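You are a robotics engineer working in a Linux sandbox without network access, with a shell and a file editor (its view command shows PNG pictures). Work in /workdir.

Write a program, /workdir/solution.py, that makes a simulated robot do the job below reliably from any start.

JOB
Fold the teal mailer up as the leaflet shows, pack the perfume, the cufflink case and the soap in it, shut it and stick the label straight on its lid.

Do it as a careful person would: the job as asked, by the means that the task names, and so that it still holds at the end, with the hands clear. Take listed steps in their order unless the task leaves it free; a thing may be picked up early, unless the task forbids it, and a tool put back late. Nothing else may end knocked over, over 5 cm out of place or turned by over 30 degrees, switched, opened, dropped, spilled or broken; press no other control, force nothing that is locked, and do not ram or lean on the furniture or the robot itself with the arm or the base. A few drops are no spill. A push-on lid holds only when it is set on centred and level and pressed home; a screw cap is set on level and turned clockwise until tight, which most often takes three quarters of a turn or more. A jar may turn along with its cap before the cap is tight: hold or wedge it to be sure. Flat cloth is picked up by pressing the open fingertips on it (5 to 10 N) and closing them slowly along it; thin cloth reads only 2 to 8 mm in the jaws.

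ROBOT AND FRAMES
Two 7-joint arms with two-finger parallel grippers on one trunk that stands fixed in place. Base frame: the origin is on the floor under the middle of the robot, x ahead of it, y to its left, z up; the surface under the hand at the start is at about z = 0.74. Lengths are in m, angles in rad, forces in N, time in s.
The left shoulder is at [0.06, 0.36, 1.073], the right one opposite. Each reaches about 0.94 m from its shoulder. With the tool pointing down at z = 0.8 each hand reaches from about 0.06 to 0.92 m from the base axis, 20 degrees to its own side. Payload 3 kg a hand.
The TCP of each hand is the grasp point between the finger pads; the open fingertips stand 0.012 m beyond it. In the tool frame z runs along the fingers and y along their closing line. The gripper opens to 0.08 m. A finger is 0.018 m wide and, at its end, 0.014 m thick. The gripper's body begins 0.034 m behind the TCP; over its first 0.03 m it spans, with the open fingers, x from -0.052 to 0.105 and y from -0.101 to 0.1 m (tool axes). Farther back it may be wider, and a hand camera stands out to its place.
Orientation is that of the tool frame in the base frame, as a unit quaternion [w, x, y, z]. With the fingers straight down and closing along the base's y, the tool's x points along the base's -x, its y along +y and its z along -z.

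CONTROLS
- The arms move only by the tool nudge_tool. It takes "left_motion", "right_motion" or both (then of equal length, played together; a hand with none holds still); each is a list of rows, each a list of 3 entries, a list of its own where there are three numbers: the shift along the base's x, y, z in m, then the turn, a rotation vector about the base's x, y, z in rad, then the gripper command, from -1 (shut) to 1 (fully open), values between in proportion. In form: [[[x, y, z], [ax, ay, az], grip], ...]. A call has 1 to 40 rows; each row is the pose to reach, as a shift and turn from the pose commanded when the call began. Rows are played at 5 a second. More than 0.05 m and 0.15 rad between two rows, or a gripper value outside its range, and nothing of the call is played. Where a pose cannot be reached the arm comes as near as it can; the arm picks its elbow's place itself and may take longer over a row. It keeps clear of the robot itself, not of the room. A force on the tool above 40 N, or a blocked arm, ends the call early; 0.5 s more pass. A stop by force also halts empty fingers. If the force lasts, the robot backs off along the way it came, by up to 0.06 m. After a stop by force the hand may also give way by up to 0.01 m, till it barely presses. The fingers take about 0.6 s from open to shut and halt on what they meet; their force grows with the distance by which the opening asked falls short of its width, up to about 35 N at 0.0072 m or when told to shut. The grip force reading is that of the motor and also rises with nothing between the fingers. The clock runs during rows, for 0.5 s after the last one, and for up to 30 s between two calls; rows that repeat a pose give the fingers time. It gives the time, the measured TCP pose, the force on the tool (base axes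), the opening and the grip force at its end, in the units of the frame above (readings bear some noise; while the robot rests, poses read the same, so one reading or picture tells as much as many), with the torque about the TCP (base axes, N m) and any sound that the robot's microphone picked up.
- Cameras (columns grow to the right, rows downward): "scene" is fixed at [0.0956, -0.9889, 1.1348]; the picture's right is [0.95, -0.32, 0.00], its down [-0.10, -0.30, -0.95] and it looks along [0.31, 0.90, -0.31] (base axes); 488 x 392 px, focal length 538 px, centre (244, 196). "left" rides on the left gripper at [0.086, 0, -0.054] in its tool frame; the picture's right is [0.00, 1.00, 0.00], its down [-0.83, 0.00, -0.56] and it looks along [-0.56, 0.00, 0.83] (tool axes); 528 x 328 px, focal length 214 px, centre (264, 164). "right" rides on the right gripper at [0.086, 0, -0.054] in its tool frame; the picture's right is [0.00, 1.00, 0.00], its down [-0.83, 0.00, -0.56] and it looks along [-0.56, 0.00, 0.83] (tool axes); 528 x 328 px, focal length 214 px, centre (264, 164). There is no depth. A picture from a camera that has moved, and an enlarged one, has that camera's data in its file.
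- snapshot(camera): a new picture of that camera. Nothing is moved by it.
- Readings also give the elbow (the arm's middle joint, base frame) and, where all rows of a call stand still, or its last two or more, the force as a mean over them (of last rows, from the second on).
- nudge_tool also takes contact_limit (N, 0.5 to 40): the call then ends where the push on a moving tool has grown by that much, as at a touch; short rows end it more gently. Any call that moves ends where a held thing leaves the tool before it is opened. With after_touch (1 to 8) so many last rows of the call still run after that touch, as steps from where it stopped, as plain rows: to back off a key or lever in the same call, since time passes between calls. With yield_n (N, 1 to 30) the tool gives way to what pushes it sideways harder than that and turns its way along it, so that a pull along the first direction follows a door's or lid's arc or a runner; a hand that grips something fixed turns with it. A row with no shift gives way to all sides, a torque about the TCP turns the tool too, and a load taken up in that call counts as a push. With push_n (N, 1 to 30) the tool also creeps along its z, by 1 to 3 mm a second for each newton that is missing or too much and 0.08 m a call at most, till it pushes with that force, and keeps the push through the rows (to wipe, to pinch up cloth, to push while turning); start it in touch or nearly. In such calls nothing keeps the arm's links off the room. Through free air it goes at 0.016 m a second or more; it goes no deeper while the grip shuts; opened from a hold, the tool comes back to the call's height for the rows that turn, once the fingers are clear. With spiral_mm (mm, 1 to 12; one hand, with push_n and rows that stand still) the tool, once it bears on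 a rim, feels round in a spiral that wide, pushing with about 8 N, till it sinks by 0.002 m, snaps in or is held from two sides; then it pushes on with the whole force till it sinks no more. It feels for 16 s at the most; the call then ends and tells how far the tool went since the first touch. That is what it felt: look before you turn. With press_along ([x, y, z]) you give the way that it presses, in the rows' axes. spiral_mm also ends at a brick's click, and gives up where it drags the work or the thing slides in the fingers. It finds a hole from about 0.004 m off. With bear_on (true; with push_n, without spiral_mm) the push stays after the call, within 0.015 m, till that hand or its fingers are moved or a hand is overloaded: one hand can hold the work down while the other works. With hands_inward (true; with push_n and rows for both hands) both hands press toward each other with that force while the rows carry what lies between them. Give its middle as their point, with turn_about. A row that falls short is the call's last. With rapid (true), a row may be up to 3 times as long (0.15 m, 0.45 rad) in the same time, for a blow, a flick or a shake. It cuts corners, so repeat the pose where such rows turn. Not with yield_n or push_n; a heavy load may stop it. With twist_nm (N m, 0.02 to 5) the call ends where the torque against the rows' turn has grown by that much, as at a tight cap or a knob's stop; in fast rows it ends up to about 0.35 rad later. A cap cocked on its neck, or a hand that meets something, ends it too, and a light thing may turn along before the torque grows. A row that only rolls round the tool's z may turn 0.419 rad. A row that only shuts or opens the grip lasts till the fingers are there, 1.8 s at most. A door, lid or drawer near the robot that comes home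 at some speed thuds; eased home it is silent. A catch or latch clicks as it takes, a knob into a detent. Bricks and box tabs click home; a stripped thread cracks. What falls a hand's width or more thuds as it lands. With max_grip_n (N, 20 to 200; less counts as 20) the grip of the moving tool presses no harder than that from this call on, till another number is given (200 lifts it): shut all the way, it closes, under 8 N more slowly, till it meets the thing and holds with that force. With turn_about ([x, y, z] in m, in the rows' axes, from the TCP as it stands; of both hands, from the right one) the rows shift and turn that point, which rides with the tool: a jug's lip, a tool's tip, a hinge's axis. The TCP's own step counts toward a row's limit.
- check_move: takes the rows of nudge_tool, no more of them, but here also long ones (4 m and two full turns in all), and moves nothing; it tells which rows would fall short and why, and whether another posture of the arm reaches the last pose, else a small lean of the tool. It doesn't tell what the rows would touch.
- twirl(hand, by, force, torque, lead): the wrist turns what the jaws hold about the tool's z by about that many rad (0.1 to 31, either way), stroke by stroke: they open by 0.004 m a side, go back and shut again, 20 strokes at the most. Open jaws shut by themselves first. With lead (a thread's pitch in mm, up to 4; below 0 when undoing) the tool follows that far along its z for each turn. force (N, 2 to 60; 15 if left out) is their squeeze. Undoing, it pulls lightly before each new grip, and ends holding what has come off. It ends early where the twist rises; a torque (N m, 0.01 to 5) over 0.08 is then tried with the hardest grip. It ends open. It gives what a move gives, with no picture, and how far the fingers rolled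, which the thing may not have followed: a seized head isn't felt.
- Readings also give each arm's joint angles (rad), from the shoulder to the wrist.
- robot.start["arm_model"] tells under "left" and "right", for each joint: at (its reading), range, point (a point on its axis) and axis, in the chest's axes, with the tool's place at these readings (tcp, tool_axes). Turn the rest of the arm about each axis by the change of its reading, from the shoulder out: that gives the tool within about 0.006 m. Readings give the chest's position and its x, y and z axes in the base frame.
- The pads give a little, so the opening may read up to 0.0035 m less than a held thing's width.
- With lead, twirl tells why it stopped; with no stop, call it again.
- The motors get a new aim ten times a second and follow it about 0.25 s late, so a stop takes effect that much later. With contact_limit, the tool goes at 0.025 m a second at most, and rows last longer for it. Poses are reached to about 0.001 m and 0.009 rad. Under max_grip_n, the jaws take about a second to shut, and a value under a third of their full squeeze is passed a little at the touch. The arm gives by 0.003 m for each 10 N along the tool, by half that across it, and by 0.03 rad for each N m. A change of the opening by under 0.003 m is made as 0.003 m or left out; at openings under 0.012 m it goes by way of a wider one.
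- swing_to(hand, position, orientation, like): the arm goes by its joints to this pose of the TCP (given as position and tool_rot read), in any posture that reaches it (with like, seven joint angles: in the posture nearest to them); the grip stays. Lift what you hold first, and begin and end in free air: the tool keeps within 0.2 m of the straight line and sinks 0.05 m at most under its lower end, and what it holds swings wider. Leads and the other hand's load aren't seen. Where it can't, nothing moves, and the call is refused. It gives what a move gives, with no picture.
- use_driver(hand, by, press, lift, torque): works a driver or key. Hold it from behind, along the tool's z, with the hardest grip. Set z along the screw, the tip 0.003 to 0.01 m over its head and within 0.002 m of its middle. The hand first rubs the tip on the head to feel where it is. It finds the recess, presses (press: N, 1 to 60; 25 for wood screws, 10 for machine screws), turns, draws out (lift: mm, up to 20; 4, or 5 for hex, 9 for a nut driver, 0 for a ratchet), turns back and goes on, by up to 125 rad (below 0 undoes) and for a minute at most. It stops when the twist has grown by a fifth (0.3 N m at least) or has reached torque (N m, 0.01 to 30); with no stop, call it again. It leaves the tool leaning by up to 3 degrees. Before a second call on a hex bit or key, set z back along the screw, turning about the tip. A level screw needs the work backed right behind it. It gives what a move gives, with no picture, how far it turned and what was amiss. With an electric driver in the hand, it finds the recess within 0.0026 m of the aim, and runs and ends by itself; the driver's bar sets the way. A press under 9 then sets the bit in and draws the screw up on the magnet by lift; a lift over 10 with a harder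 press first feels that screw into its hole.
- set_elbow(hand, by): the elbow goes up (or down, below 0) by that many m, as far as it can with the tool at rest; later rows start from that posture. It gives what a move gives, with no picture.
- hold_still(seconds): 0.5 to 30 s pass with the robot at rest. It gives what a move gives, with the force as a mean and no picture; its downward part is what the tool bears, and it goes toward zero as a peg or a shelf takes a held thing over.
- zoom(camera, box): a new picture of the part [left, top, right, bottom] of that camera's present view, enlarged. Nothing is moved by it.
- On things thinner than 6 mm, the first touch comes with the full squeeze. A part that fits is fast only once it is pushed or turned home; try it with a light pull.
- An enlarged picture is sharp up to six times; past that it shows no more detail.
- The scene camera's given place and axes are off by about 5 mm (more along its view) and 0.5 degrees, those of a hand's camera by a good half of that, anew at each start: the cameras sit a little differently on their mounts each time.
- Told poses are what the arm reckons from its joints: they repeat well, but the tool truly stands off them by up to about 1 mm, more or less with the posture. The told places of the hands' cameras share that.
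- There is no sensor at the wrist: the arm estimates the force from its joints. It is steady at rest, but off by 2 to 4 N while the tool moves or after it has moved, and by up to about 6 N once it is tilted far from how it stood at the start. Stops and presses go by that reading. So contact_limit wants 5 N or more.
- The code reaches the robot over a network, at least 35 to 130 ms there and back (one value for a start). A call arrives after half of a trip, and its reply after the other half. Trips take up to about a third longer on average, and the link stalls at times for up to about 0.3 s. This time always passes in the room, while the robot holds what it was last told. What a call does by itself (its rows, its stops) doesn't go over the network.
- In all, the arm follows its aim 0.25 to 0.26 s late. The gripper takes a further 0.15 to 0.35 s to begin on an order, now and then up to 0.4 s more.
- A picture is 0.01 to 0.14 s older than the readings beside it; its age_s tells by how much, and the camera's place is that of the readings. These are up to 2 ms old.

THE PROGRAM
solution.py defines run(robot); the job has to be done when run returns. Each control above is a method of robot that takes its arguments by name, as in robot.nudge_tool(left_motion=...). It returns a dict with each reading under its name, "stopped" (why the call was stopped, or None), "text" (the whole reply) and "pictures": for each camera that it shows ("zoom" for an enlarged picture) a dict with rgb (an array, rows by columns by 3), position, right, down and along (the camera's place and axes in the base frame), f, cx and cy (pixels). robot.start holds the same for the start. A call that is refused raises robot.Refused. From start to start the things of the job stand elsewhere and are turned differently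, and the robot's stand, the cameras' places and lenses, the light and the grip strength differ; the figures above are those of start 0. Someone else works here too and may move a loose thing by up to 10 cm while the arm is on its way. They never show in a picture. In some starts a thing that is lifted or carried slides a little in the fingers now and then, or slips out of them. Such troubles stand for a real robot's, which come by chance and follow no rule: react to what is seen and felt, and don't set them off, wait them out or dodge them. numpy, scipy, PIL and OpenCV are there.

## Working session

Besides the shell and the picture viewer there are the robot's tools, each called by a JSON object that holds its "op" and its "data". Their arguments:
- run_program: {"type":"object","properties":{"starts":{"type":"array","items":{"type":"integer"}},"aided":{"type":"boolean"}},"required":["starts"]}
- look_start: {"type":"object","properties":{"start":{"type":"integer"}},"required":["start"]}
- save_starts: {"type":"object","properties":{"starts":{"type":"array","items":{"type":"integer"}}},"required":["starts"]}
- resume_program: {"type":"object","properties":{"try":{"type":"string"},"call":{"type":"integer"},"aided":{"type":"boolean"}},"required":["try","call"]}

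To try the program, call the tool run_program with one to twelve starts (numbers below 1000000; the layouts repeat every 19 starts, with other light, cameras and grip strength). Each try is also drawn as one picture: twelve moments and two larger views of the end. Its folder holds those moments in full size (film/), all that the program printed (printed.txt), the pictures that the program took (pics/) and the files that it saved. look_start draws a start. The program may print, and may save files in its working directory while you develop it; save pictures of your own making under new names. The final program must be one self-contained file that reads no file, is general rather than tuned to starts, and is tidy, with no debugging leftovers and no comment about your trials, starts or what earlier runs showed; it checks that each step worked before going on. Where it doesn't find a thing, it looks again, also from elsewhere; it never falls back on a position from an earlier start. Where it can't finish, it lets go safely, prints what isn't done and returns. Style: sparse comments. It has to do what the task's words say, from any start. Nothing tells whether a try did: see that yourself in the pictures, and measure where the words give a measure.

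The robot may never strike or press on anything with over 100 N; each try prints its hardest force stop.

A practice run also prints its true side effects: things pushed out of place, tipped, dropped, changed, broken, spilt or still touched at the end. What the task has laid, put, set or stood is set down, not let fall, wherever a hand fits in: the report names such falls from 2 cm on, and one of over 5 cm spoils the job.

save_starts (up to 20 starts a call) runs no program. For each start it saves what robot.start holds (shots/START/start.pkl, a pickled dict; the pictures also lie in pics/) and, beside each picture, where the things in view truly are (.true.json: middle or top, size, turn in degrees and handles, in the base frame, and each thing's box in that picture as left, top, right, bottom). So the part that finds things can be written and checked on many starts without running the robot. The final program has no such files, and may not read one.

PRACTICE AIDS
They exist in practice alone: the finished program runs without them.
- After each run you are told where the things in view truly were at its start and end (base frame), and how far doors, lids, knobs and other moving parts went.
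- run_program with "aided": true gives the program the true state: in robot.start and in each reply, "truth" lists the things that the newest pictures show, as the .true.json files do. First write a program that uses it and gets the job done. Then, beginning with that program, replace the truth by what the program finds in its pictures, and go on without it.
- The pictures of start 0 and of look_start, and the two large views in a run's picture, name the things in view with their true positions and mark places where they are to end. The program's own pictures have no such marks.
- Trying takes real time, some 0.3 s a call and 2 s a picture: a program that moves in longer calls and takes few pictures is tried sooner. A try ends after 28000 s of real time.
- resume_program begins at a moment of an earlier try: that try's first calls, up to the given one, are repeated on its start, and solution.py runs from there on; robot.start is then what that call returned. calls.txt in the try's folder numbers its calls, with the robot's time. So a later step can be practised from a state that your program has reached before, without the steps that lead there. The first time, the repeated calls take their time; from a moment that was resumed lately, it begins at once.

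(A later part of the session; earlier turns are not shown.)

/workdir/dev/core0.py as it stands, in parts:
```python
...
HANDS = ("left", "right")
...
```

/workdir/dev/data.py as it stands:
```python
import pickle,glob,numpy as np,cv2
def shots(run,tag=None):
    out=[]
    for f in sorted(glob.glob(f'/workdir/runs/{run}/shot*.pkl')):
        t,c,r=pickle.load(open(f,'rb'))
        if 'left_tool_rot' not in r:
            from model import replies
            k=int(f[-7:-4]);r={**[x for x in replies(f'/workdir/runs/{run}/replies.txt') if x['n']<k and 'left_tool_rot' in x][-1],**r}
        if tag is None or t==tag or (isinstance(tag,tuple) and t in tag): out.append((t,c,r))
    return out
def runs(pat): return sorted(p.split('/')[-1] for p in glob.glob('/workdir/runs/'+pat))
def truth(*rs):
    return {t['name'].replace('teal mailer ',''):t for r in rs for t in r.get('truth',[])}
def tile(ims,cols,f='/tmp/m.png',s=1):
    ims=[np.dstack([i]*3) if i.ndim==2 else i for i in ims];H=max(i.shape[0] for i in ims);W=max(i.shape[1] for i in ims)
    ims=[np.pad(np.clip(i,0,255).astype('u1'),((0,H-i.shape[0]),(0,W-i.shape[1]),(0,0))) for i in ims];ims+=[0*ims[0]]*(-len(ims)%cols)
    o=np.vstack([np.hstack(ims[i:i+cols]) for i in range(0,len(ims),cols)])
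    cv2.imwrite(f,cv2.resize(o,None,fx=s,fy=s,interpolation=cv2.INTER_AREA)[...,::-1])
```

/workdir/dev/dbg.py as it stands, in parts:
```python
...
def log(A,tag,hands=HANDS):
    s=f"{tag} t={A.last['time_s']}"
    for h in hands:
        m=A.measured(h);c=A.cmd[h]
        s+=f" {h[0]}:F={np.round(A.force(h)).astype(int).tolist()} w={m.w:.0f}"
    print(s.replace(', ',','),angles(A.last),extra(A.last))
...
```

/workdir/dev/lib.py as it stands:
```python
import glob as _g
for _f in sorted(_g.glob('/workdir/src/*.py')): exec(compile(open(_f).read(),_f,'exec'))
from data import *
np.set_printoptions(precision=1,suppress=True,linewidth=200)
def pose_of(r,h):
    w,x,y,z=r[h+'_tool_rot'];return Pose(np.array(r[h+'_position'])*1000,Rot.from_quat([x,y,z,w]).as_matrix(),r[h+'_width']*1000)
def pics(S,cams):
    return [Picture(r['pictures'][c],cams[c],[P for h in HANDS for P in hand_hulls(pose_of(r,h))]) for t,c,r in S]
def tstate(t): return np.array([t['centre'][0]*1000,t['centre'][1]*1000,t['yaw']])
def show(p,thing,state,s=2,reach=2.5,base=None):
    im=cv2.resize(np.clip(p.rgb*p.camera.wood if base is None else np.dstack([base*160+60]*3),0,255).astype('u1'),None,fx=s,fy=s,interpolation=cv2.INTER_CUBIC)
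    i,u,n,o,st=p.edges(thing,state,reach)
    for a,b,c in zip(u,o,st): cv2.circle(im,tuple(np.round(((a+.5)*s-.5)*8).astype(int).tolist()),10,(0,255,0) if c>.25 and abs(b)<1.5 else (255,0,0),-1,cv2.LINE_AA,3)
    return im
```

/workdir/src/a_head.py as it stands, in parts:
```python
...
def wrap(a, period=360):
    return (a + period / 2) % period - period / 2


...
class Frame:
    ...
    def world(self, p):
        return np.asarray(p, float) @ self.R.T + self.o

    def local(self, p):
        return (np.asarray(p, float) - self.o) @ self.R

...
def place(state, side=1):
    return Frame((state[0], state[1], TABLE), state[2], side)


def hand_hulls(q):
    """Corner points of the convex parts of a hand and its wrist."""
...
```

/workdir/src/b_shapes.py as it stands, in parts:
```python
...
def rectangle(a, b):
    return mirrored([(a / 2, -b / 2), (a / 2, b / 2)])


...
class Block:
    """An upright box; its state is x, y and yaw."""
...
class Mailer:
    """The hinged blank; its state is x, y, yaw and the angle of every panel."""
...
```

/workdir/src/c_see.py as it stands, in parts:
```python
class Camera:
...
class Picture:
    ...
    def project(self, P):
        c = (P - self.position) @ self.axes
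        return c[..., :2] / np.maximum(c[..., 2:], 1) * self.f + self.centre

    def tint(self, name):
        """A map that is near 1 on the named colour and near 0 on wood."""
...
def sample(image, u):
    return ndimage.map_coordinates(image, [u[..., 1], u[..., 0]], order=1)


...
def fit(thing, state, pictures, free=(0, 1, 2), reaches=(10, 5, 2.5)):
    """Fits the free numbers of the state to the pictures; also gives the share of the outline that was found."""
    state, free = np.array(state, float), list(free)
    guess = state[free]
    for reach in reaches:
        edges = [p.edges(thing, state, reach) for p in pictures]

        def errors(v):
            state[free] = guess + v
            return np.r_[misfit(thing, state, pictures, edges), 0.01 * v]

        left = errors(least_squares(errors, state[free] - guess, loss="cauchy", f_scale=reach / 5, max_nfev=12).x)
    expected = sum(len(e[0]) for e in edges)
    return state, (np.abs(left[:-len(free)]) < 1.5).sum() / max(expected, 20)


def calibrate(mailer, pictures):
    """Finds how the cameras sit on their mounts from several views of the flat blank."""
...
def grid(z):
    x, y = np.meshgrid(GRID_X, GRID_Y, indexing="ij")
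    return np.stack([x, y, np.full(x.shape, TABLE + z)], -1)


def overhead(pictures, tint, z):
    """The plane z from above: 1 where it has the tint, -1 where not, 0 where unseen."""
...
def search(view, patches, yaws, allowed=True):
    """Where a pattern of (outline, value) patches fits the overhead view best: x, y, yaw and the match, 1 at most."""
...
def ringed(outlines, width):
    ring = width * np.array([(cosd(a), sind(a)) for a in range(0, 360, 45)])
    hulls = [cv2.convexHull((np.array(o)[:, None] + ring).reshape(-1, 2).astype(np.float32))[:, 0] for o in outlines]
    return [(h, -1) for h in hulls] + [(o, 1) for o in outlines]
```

View /tmp/m.png

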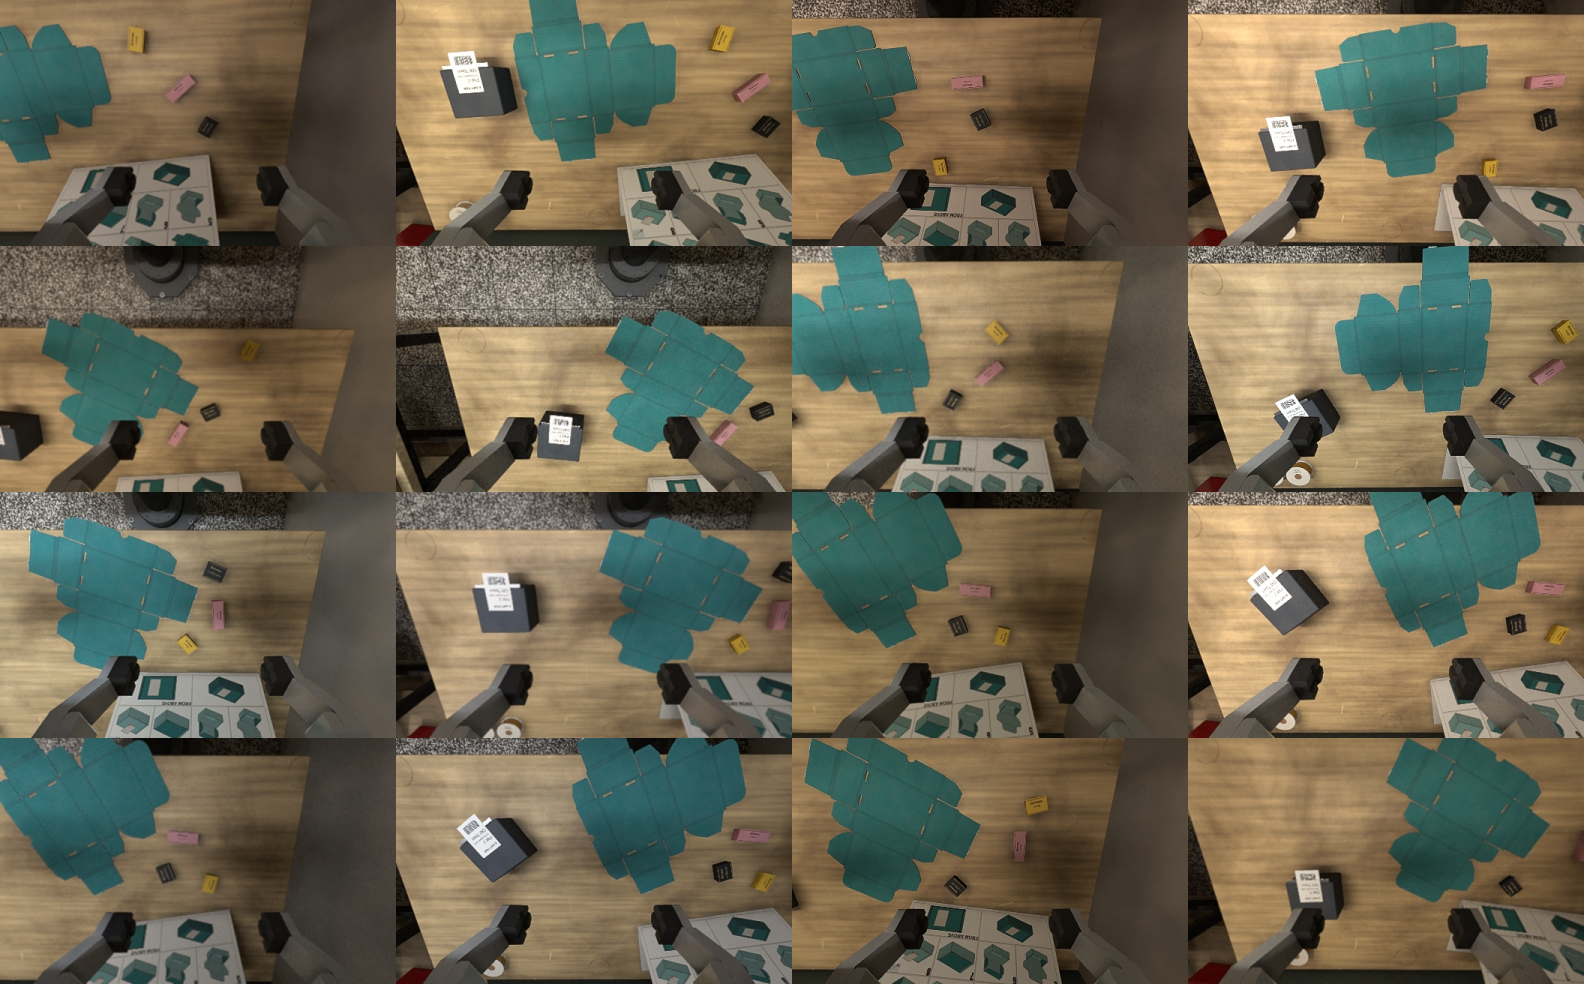

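```bash
cd /workdir; cat > /tmp/a.py <<'E'
from lib import *
import json
for s in range(19):
    T={}
    for f in glob.glob(f'shots/{s}/**/*.true.json',recursive=True):
        d=json.load(open(f))
        for t in (d if isinstance(d,list) else d.get('things',[])):
            if not t['name'].startswith('teal mailer '): T[t['name']]=t
    print(s,' '.join(f"{n[:7]}:{t['centre'][0]*1000:.0f},{t['centre'][1]*1000:.0f},{t.get('yaw',0):.0f}" for n,t in sorted(T.items()) if 'centre' in t))
print(T.keys())
E
./py /tmp/a.py; cat dev/maps.py; ./py dev/maps.py
```

```text
0 cufflin:527,257,150 label:382,-506,-86 label f:422,-503,-86 leaflet:734,62,-84 perfume:419,184,131 soap:303,82,170 teal ma:419,-301,7
1 cufflin:504,202,-155 label:524,-479,-85 label f:565,-475,-85 perfume:403,169,-85 soap:653,77,6 teal ma:399,-193,-82
2 cufflin:410,26,-59 label:348,-549,-94 perfume:465,142,-93 soap:309,90,-34 teal ma:490,-272,72
3 cufflin:489,81,93 label:635,-427,-89 perfume:579,10,-45 soap:517,198,-66 teal ma:467,-250,-85
4 cufflin:685,363,-68 label:535,-272,-118 perfume:394,252,-120 soap:533,372,-71 teal ma:533,30,-21
5 cufflin:547,139,-161 label:438,-490,-55 label f:472,-467,-55 leaflet:796,134,-81 perfume:445,190,85 soap:578,264,-14 teal ma:403,-129,25
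6 cufflin:374,243,105 label:567,-399,-77 leaflet:808,160,-77 perfume:560,192,-163 soap:468,248,98 teal ma:433,-85,-94
7 cufflin:656,369,88 label:382,-283,-56 label f:416,-260,-56 perfume:485,337,55 teal ma:482,49,-144
8 cufflin:588,132,-137 label:562,-420,-88 label f:603,-419,-88 leaflet:760,195,-98 perfume:469,310,180 soap:365,348,104 teal ma:363,-12,-117
9 cufflin:472,348,-145 label:534,-399,-60 label f:569,-378,-60 perfume:691,272,139 soap:726,109,-31 teal ma:521,24,-122
10 cufflin:512,173,-55 label:640,-405,-120 label f:676,-426,-120 perfume:670,195,-120 soap:465,291,-179 teal ma:519,-127,-106
11 cufflin:402,272,68 label:443,-446,-89 label f:484,-445,-89 perfume:517,285,5 soap:607,198,39 teal ma:422,6,-109
12 cufflin:647,266,118 label:664,-324,-97 label f:705,-330,-97 perfume:721,167,149 soap:458,368,159 teal ma:519,13,-117
13 cufflin:492,363,98 label:528,-254,-112 label f:567,-269,-112 perfume:350,379,-155 soap:567,214,152 teal ma:384,46,-105
14 cufflin:607,119,-32 label:608,-464,-65 label f:645,-446,-65 leaflet:838,185,-92 perfume:524,227,131 soap:415,246,44 teal ma:436,-68,-176
15 cufflin:476,359,-166 label:619,-403,-89 label f:660,-402,-89 perfume:607,147,-85 soap:422,212,13 teal ma:372,-81,-110
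16 cufflin:503,171,-146 label:401,-466,-124 label f:435,-489,-124 perfume:422,263,-171 soap:330,169,2 teal ma:472,-152,128
17 cufflin:491,57,-160 label:558,-414,-62 label f:595,-394,-62 leaflet:759,108,-82 perfume:437,256,-125 soap:342,140,169 teal ma:374,-132,-91
18 cufflin:525,199,-146 label:323,-536,-86 label f:364,-533,-86 leaflet:770,12,-82 perfume:404,208,-17 soap:571,321,76 teal ma:349,-145,-73
dict_keys(['teal mailer', 'perfume', 'cufflink case', 'soap', 'label', 'leaflet', 'label feeder'])
import json,pickle,glob,numpy as np,cv2
S=0.36
xs=np.arange(950,50,-1/S);ys=np.arange(600,-700,-1/S)
Y,X=np.meshgrid(ys,xs);P=np.stack([X,Y,0*X+740],-1)/1000
def px(p): return (int((600-p[1])*S),int((950-p[0])*S))
tiles=[]
for s in range(19):
    st=pickle.load(open(f'shots/{s}/start.pkl','rb'));o=np.zeros(X.shape+(3,),'u1');T={}
    for c in ('scene','right','left'):
        p=st['pictures'][c];im=p['rgb'][...,::-1].copy()
        d=P-p['position'];z=d@p['along'];u=(d@p['right']/z*p['f']+p['cx']).astype('f4');v=(d@p['down']/z*p['f']+p['cy']).astype('f4')
        w=(z>0)&(u>1)&(u<im.shape[1]-2)&(v>1)&(v<im.shape[0]-2)&(o.sum(-1)==0)
        o[w]=cv2.remap(im,u,v,cv2.INTER_LINEAR)[w]
        j=json.load(open(f'shots/{s}/pics/000_{c}.true.json'));j=j['things'] if isinstance(j,dict) else j
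        T.update({t['name']:t for t in j})
    for n in ('teal mailer','perfume','soap','cufflink case','label feeder','leaflet'):
        if n in T:
            t=T[n];a=np.radians(t['yaw']);R=np.array([[np.cos(a),-np.sin(a)],[np.sin(a),np.cos(a)]])
            q=np.array([[1,1],[1,-1],[-1,-1],[-1,1]])*np.array(t['size'][:2])*500
            if n=='teal mailer':
                h=[(118,-118),(142,-102),(142,-60),(220,-53),(220,53),(142,60),(142,102),(100,122),(131,170),(131,209),(78,230),(75,288)];q=np.array(h+[(-x,y) for x,y in h[::-1]])
            cv2.polylines(o,[np.array([px(v) for v in q@R.T+np.array(t['centre'][:2])*1000])],True,(0,0,255))
    for x in range(200,801,100):
        for y in range(-600,501,100): cv2.circle(o,px((x,y)),1+(y==0 and x==500),(0,255,255),-1)
    cv2.putText(o,str(s),(4,16),0,.6,(255,255,255),2);tiles.append(o)
tiles.append(0*o)
cv2.imwrite('/tmp/m.png',np.vstack([np.hstack(tiles[i:i+4]) for i in range(0,20,4)]))
```

View /tmp/m.png

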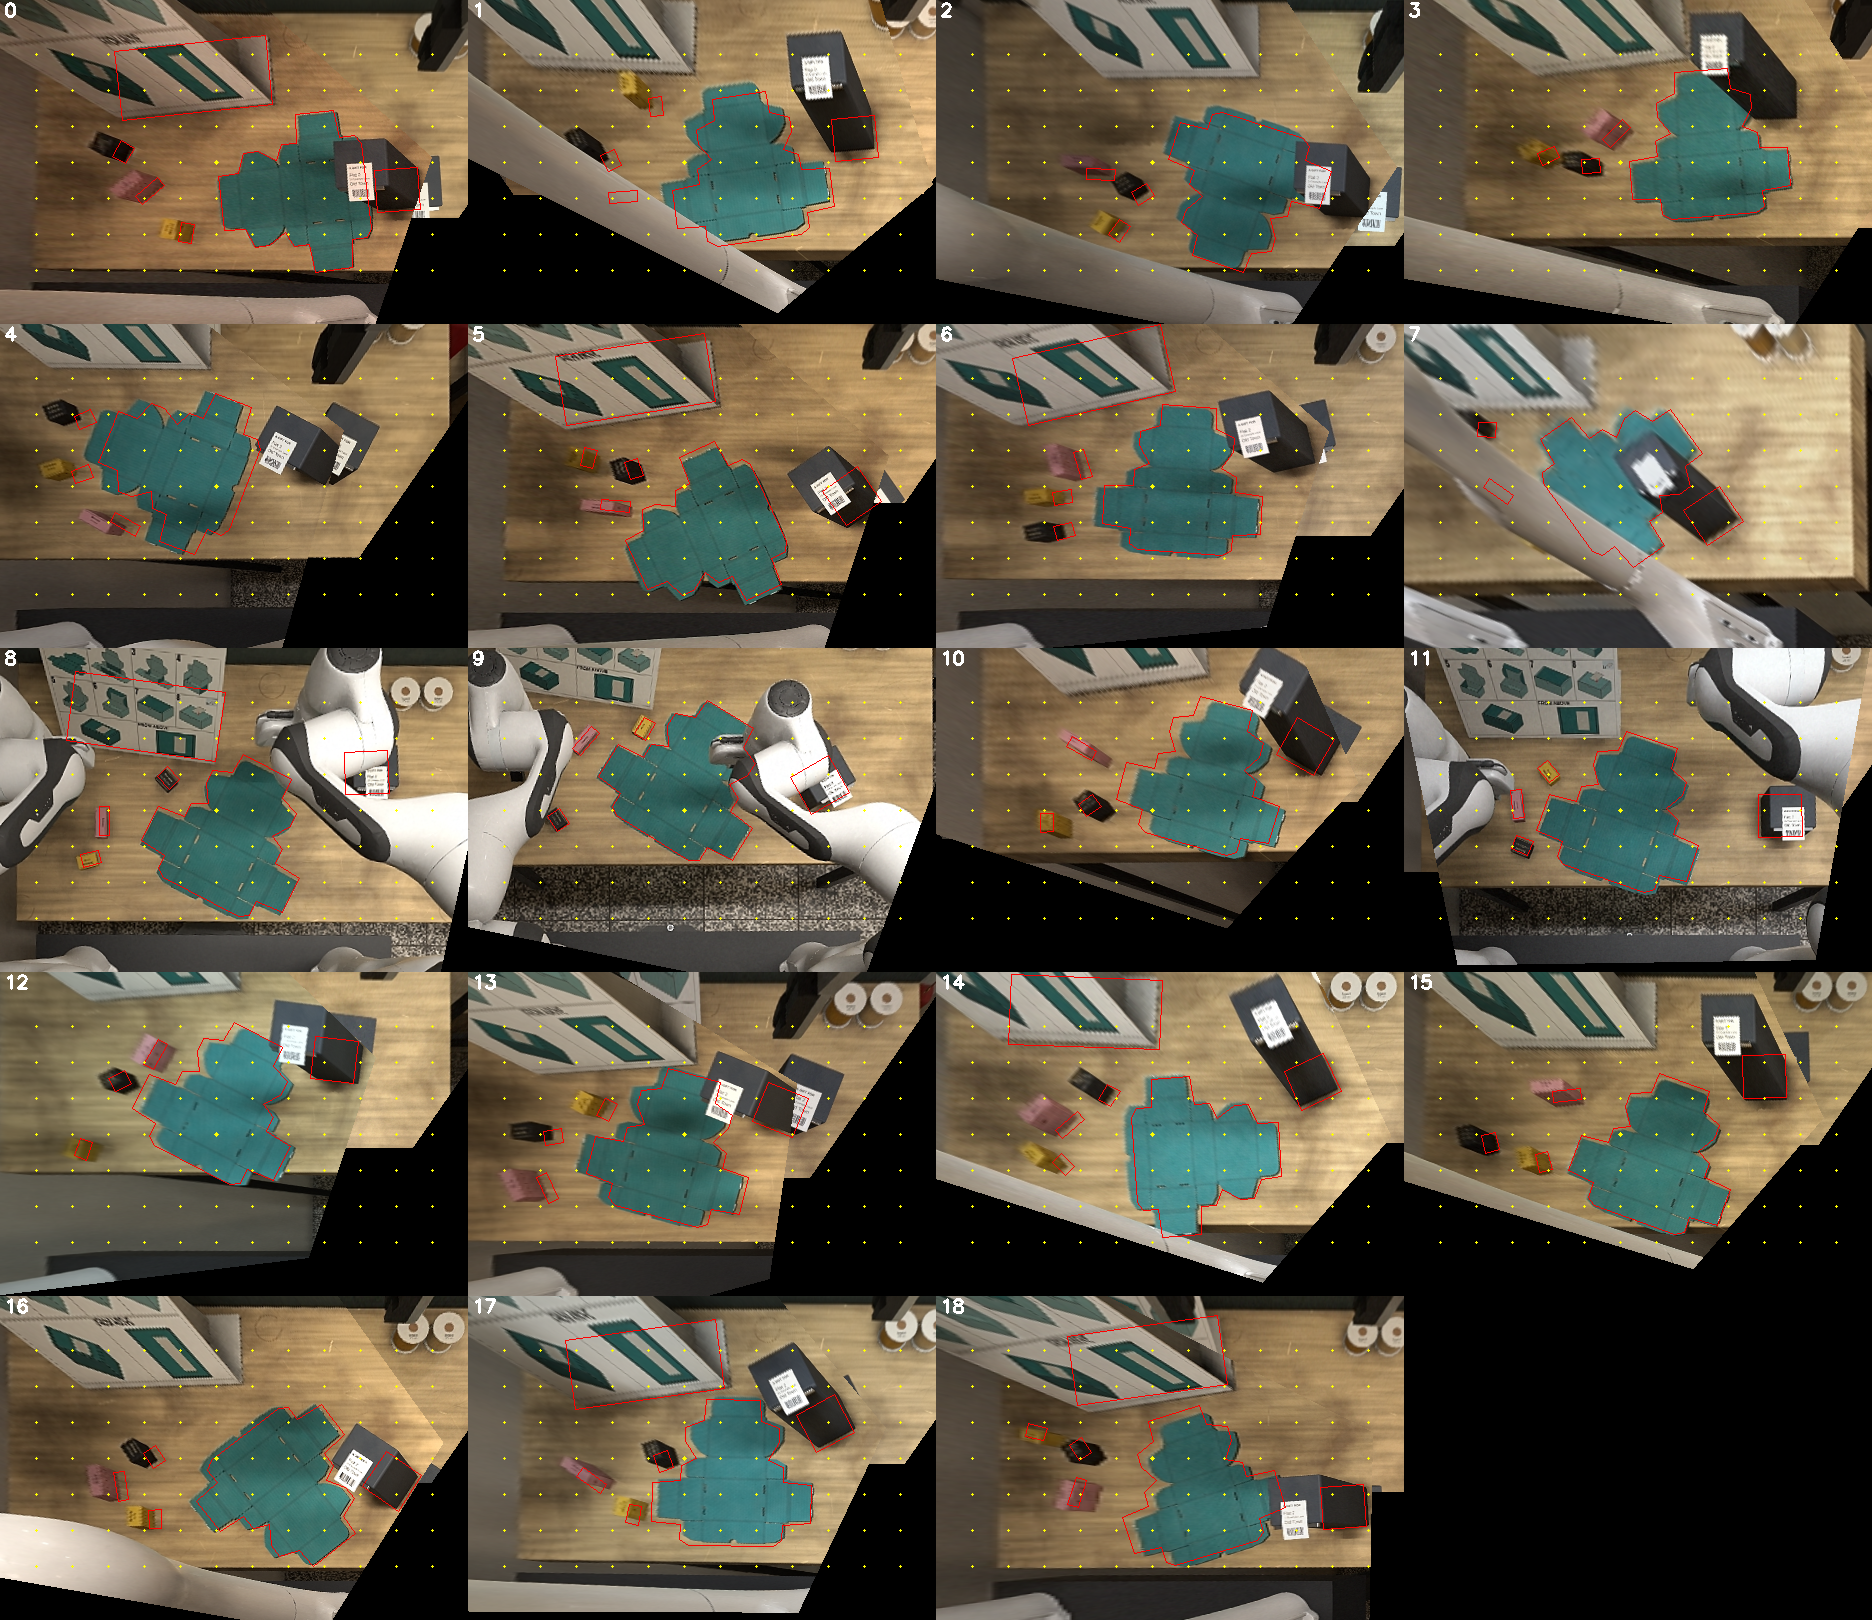

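```bash
cd /workdir; cat > /tmp/t2.py <<'E'
from lib import *
import time
ims=[]
for n in runs('063*'):
    cams={h:Camera() for h in HANDS};S=shots(n,('v1','v2','v3'));P=pics(S,cams);T=truth(*[r for _,_,r in shots(n)][::-1]);M=Mailer()
    M.state[:3]=tstate(T['teal mailer']);calibrate(M,P);pickle.dump({h:(c.mount,c.wood) for h,c in cams.items()},open(f'/tmp/{n}.cam','wb'))
    s=n
    for B in (Block('perfume','pink',(80,30,22)),Block('cufflink case','black',(50,40,20)),Block('soap','yellow',(52,36,18)),Block('label','white',(56,84,0),75)):
        x,m=search(overhead(P[:1] if B.name!='label' else P[1:2],B.tint,B.foot+B.size[2]*.6),ringed([rectangle(*B.size[:2])],12),range(-90,90,6))
        t=tstate(T[B.name]);e=x-t;e[2]=wrap(e[2],180)
        Q=pics(shots(n,B.name),cams)
        if not Q: s+=' none';continue
        y,q=fit(B,x,Q);f=y-t;f[2]=wrap(f[2],180)
        s+=f' | {m:.2f} {e} {q:.2f} {f}'
        u=Q[0].project(place(t).world((0,0,B.foot+10)))*2;im=show(Q[0],B,y);a,b=np.maximum(u.astype(int)-110,0)
        ims.append(im[b:b+220,a:a+220])
    print(s)
tile(ims,8)
E
./py /tmp/t2.py
```

```text
063_start0 | 0.00 [-379. -944.  -41.] 0.00 [-379. -944.  -41.] | 0.00 [ -487. -1017.   -60.] 0.00 [ -487. -1017.   -60.] | 0.00 [-263. -842.  -80.] 0.00 [-263. -842.  -80.] | 0.80 [-2. -2. -4.] 0.00 [-2. -2. -4.]
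063_start1 | 0.49 [1. 3. 1.] 0.00 [1. 3. 1.] | 0.74 [ 0.  2. -1.] 0.00 [ 0.  2. -1.] | 0.81 [ 3. -1.  0.] 0.00 [ 3. -1.  0.] | 0.90 [ 0. -1.  1.] 1.00 [ 0.7  0.1 -0.2]
063_start12 | 0.62 [ 7. -3.  1.] 0.70 [ 0.4 -1.   0.2] | 0.80 [  1.  -2. -10.] 0.68 [-0.6  0.4 -0. ] | 0.85 [ 2.  0. -9.] 0.77 [ 0.6 -1.3  0.1] | 0.90 [ 0. -4.  1.] 0.97 [-2.2 -0.5 -0.5]
063_start14 | 0.59 [ 0.  1. -5.] 0.70 [ 0.3 -0.1  0.4] | 0.63 [1. 5. 8.] 0.80 [ 0.2 -0.7  0.8] | 0.52 [ 1.  2. -8.] 0.73 [1.3 0.1 0.1] | 0.49 [ 0.  0. -1.] 1.00 [0.5 0.4 0.5]
063_start30 | 0.72 [-1.  3.  1.] 0.69 [-0.1 -0.6  0.3] | 0.84 [-2.  0. -8.] 1.00 [ 0.2 -0.3  0.3] | 0.55 [ 1. -2. -3.] 0.73 [ 0.8 -0.   0.2] | 0.80 [-3. -2. -1.] 0.97 [-1.5 -0.2 -0.3]
063_start43 | 0.60 [-1. -2. -1.] 1.00 [-0.9 -1.1  0.3] | 0.84 [-3.  1. -1.] 0.91 [ 0.6 -1.4 -0. ] | 0.83 [2. 0. 2.] 0.77 [ 0.3 -2.1  0.9] | 0.79 [-2. -2.  1.] 1.00 [-1.  -1.3 -0.3]
063_start62 | 0.56 [ 3. -2. -1.] 1.00 [ 0.3 -0.7  0.3] | 0.84 [-3.  1. -1.] 0.73 [ 1.2 -1.1 -0.2] | 0.64 [2. 0. 2.] 0.68 [ 1.  -1.2  0.9] | 0.79 [-2. -2.  1.] 1.00 [-0.7 -0.4 -0.5]
063_start8 | 0.58 [3. 2. 0.] 0.72 [ 0.6 -0.2 -0.1] | 0.67 [0. 0. 5.] 1.00 [-0.1  0.5  0.6] | 0.76 [-1.  0.  4.] 0.73 [-0.6 -1.   0.3] | 0.82 [-2.  0. -2.] 1.00 [-2.  -0.7 -0.2]
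```

View /tmp/m.png

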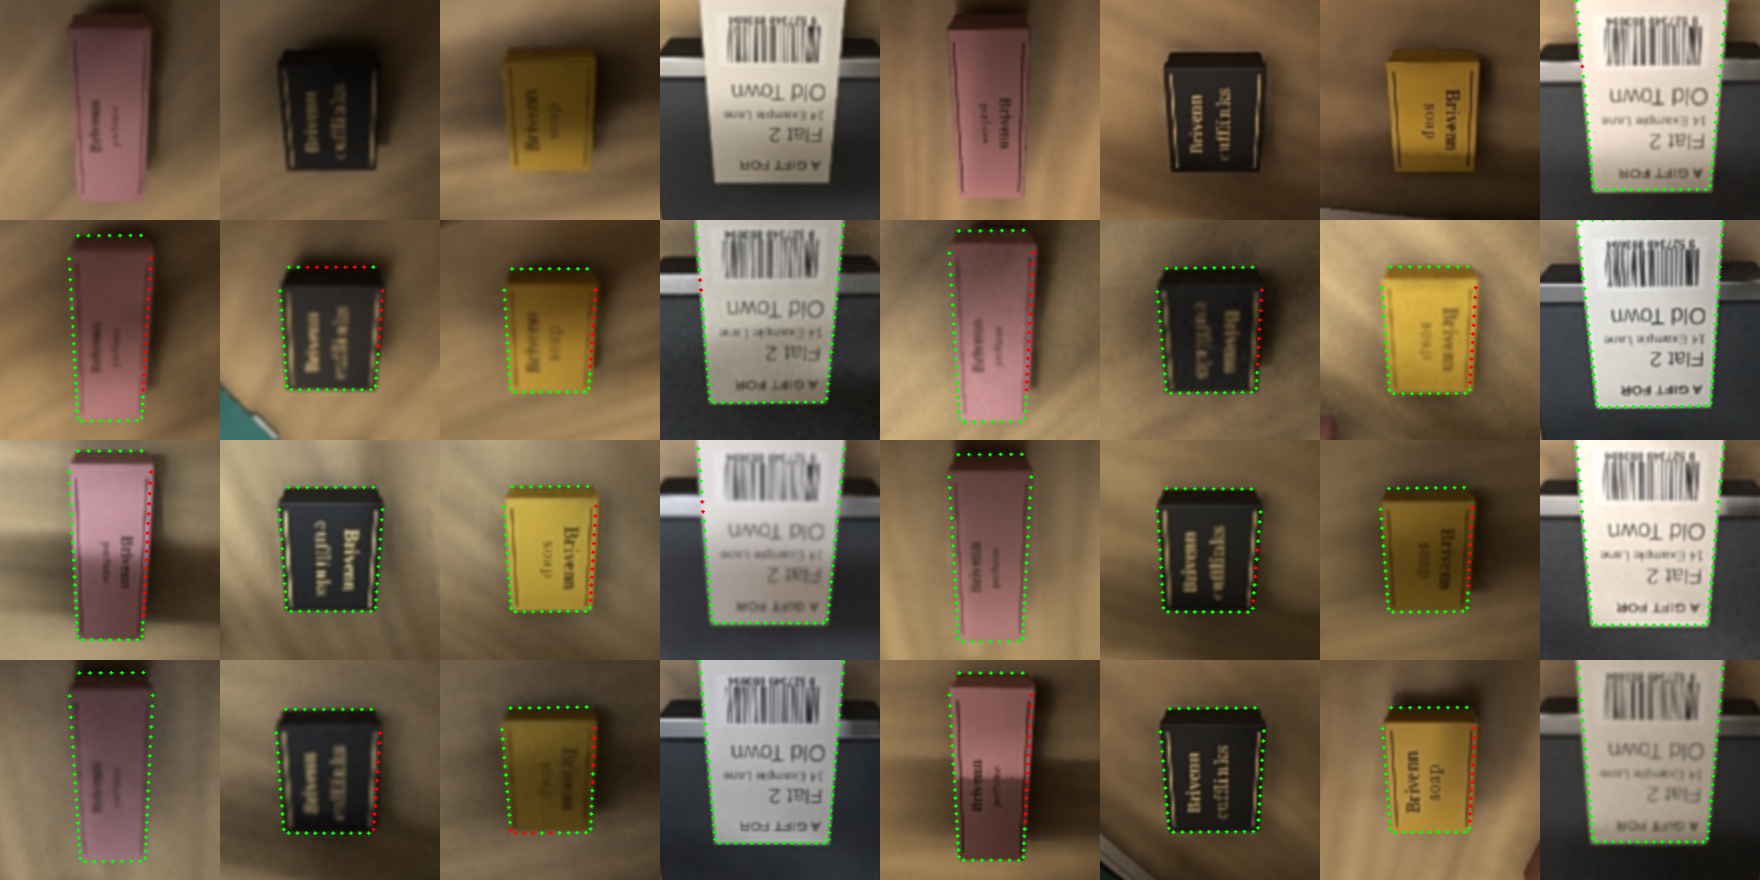

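```bash
cd /workdir
python3 - <<'E'
s=open('dev/lib.py').read()
s=s.replace("[P for h in HANDS for P in hand_hulls(pose_of(r,h))]","[P for h in HANDS for P in hand_hulls(pose_of(r,h))[4*(h==c):]]")
open('dev/lib.py','w').write(s)
s=open('src/c_see.py').read()
s=s.replace("f_scale=reach / 5","f_scale=reach / 2.2")
open('src/c_see.py','w').write(s)
E
./py /tmp/t2.py; cat > /tmp/t3.py <<'E'
from lib import *
ims=[]
for n in runs('063*'):
    cams={h:Camera() for h in HANDS}
    for h,(m,w) in pickle.load(open(f'/tmp/{n}.cam','rb')).items(): cams[h].mount,cams[h].wood=m,w
    P=pics(shots(n,'v1'),cams)
    a,b,c=[overhead(P,t,0) for t in('wood','teal','paper')]
    ims.append((np.dstack([a,b,c])*127+128)[::-1,::-1])
tile(ims,4,s=1.2)
E
./py /tmp/t3.py
```

```text
063_start0 | 0.48 [ 1.  0. -5.] 0.74 [ 1.1 -1.2  0. ] | 0.72 [ 1. -1.  6.] 0.68 [ 0.3 -0.6  0.9] | 0.57 [ 1. -2. -2.] 0.98 [ 1.2 -0.5  0.4] | 0.81 [-2. -2. -4.] 0.97 [-1.4  0.2 -0.2]
063_start1 | 0.49 [1. 3. 1.] 1.00 [-0.6  0.   0.5] | 0.74 [ 0.  2. -1.] 0.89 [ 0.5  2.2 -0.1] | 0.81 [ 3. -1.  0.] 0.70 [1.5 0.4 0.1] | 0.90 [ 0. -1.  1.] 1.00 [ 0.8  0.4 -0.1]
063_start12 | 0.62 [ 7. -3.  1.] 0.76 [ 0.6 -0.6  0.3] | 0.80 [  1.  -2. -10.] 0.70 [-0.5  0.7 -0.1] | 0.85 [ 2.  0. -9.] 0.84 [ 0.8 -0.9  0.1] | 0.90 [ 0. -4.  1.] 0.97 [-2.2 -0.5 -0.5]
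063_start14 | 0.59 [ 0.  1. -5.] 0.74 [0.4 0.5 0.5] | 0.63 [1. 5. 8.] 0.80 [ 0.2 -0.5  1.2] | 0.52 [ 1.  2. -8.] 0.91 [ 0.9  0.6 -0. ] | 0.49 [ 0.  0. -1.] 1.00 [0.5 0.5 0.5]
063_start30 | 0.72 [-1.  3.  1.] 0.93 [-0.2 -0.1 -0.1] | 0.84 [-2.  0. -8.] 1.00 [ 0.2 -0.3  0.1] | 0.55 [ 1. -2. -3.] 1.00 [0.3 0.5 0.3] | 0.80 [-3. -2. -1.] 0.97 [-1.4 -0.3 -0.4]
063_start43 | 0.60 [-1. -2. -1.] 1.00 [-0.7 -1.   0.4] | 0.84 [-3.  1. -1.] 0.95 [ 0.5 -1.1 -0.2] | 0.83 [2. 0. 2.] 0.91 [ 0.2 -1.6  0.2] | 0.79 [-2. -2.  1.] 1.00 [-0.9 -1.2 -0.3]
063_start62 | 0.56 [ 3. -2. -1.] 1.00 [ 0.3 -0.8  0.3] | 0.84 [-3.  1. -1.] 0.77 [ 1.1 -1.  -0.3] | 0.64 [2. 0. 2.] 0.89 [ 0.7 -0.7 -0.1] | 0.79 [-2. -2.  1.] 1.00 [-0.7 -0.4 -0.5]
063_start8 | 0.58 [3. 2. 0.] 0.74 [ 0.6  0.1 -0.3] | 0.67 [0. 0. 5.] 1.00 [-0.2  0.7  0.4] | 0.76 [-1.  0.  4.] 0.82 [ 0.  -0.8  0.3] | 0.82 [-2.  0. -2.] 1.00 [-1.8 -1.  -0.4]
```

View /tmp/m.png

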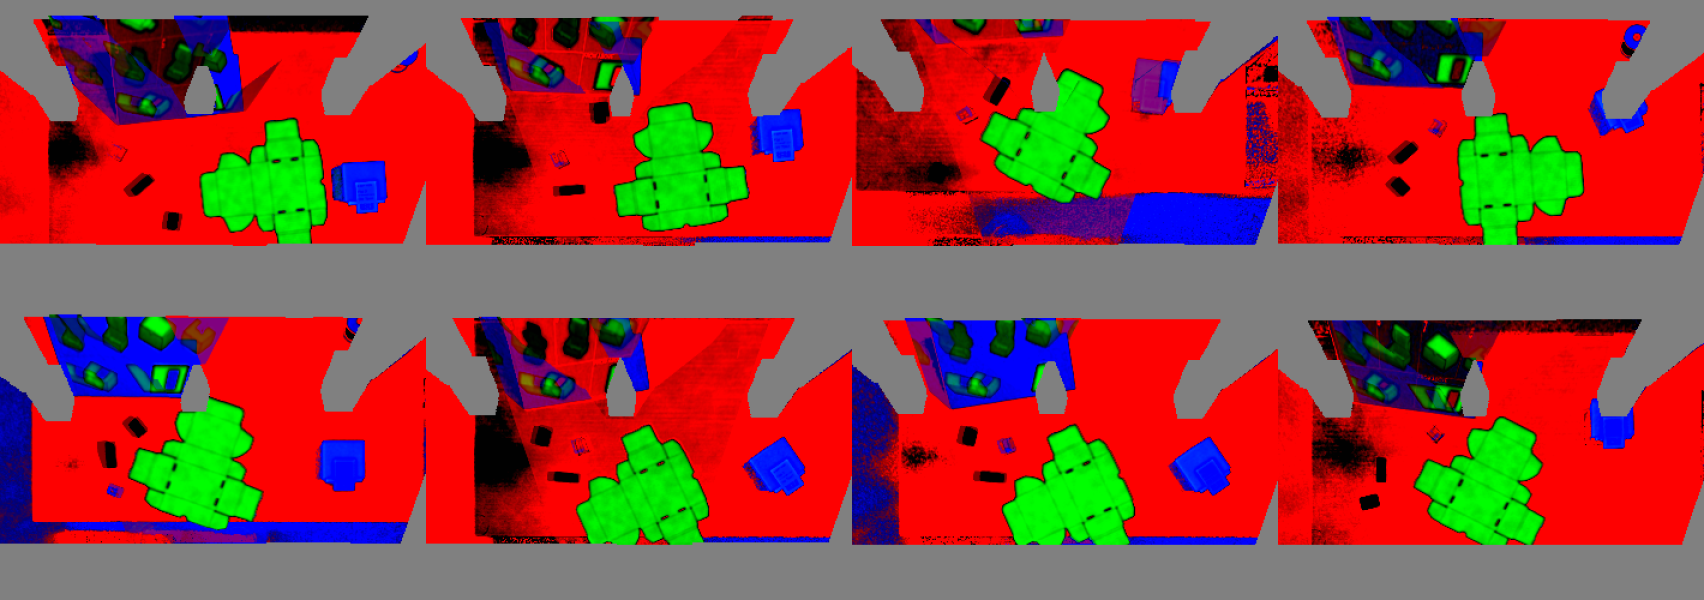

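```bash
cd /workdir; cat > /tmp/t3.py <<'E'
from lib import *
ims=[]
for n in runs('063*'):
    cams={h:Camera() for h in HANDS}
    for h,(m,w) in pickle.load(open(f'/tmp/{n}.cam','rb')).items(): cams[h].mount,cams[h].wood=m,w
    P=pics(shots(n,'v1'),cams);T=truth(*[r for _,_,r in shots(n)][::-1])
    tot=0;seen=1e-6
    for p in P:
        u=p.project(grid(0));g=sample(np.log(p.rgb[...,2]/p.rgb[...,0]),u);ok=ndimage.minimum_filter((sample(p.clear,u)>.99)&(sample(p.tint('teal'),u)<.55),5)
        st=np.stack([np.roll(g,-2,a)-np.roll(g,2,a) for a in(0,1)]);tot=tot+np.clip(st/.2,-1,1)*ok;seen=seen+ok
    sx,sy=(tot/seen).astype('f4')
    a=ndimage.uniform_filter1d(-sx[:,np.abs(GRID_Y)<450].mean(1),3)*(GRID_X<480);i=a.argmax();edge=GRID_X[i]
    b=ndimage.uniform_filter1d(sy[i:i+100].mean(0),3)*(GRID_Y>380);j=b.argmax()
    x,m=search(sx,[(rectangle(500,8),-.5),(rectangle(420,8),1)],range(-112,-67,2),(GRID_X[:,None]>edge+330)&(GRID_X[:,None]<edge+560))
    print(n,edge,round(a[i],2),GRID_Y[j],round(b[j],2),x,round(m,2),place(tstate(T['leaflet'])).local((*x[:2],740)) if 'leaflet' in T else '',T.get('leaflet',{}).get('yaw'))
    ims.append((np.dstack([sx,sy,-sx])*127+128)[::-1,::-1])
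print(T.get('leaflet'),T['label feeder'],T['label'])
tile(ims,4,s=1.2)
E
./py /tmp/t3.py
```

```text
063_start0 472.0 0.06 500.0 0.39 [ 932. -324.  -90.] 0.9 [404.6 156.6   0. ] -84.0
063_start1 244.0 0.34 504.0 0.98 [728. 156. -90.] 0.68 [ -2.9 -90.2   0. ] -92.0
063_start12 388.0 0.62 648.0 0.94 [900. 164. -84.] 0.85 [ -1.4 -91.1   0. ] -86.0
063_start14 244.0 0.31 552.0 0.99 [748. 196. -90.] 0.76 [ -7.9 -90.3   0. ] -92.0
063_start30 300.0 0.79 552.0 0.93 [716. 188. -90.] 0.73 [ 24.6 -89.6   0. ] -91.0
063_start43 244.0 0.16 500.0 0.98 [704. 120. -80.] 0.6 [ -0.6 -93.1   0. ] -81.0
063_start62 244.0 0.2 500.0 0.98 [704. 120. -80.] 0.59 [ -0.6 -93.1   0. ] -81.0
063_start8 344.0 0.08 552.0 0.88 [676. 264. -96.] 0.71 [-56.6 -92.8   0. ] -98.0
{'name': 'leaflet', 'centre': [0.76, 0.195, 0.873], 'size': [0.42, 0.193, 0.265], 'yaw': -98.0, 'tilt': 0, 'foot_top_z': [0.74, 1.005]} {'name': 'label feeder', 'centre': [0.603, -0.419, 0.777], 'size': [0.12, 0.118, 0.075], 'yaw': -88.0, 'tilt': 0, 'foot_top_z': [0.74, 0.815]} {'name': 'label', 'centre': [0.562, -0.42, 0.815], 'size': [0.056, 0.084, 0.0], 'yaw': -88.0, 'tilt': 0, 'foot_top_z': [0.814, 0.816]}
```

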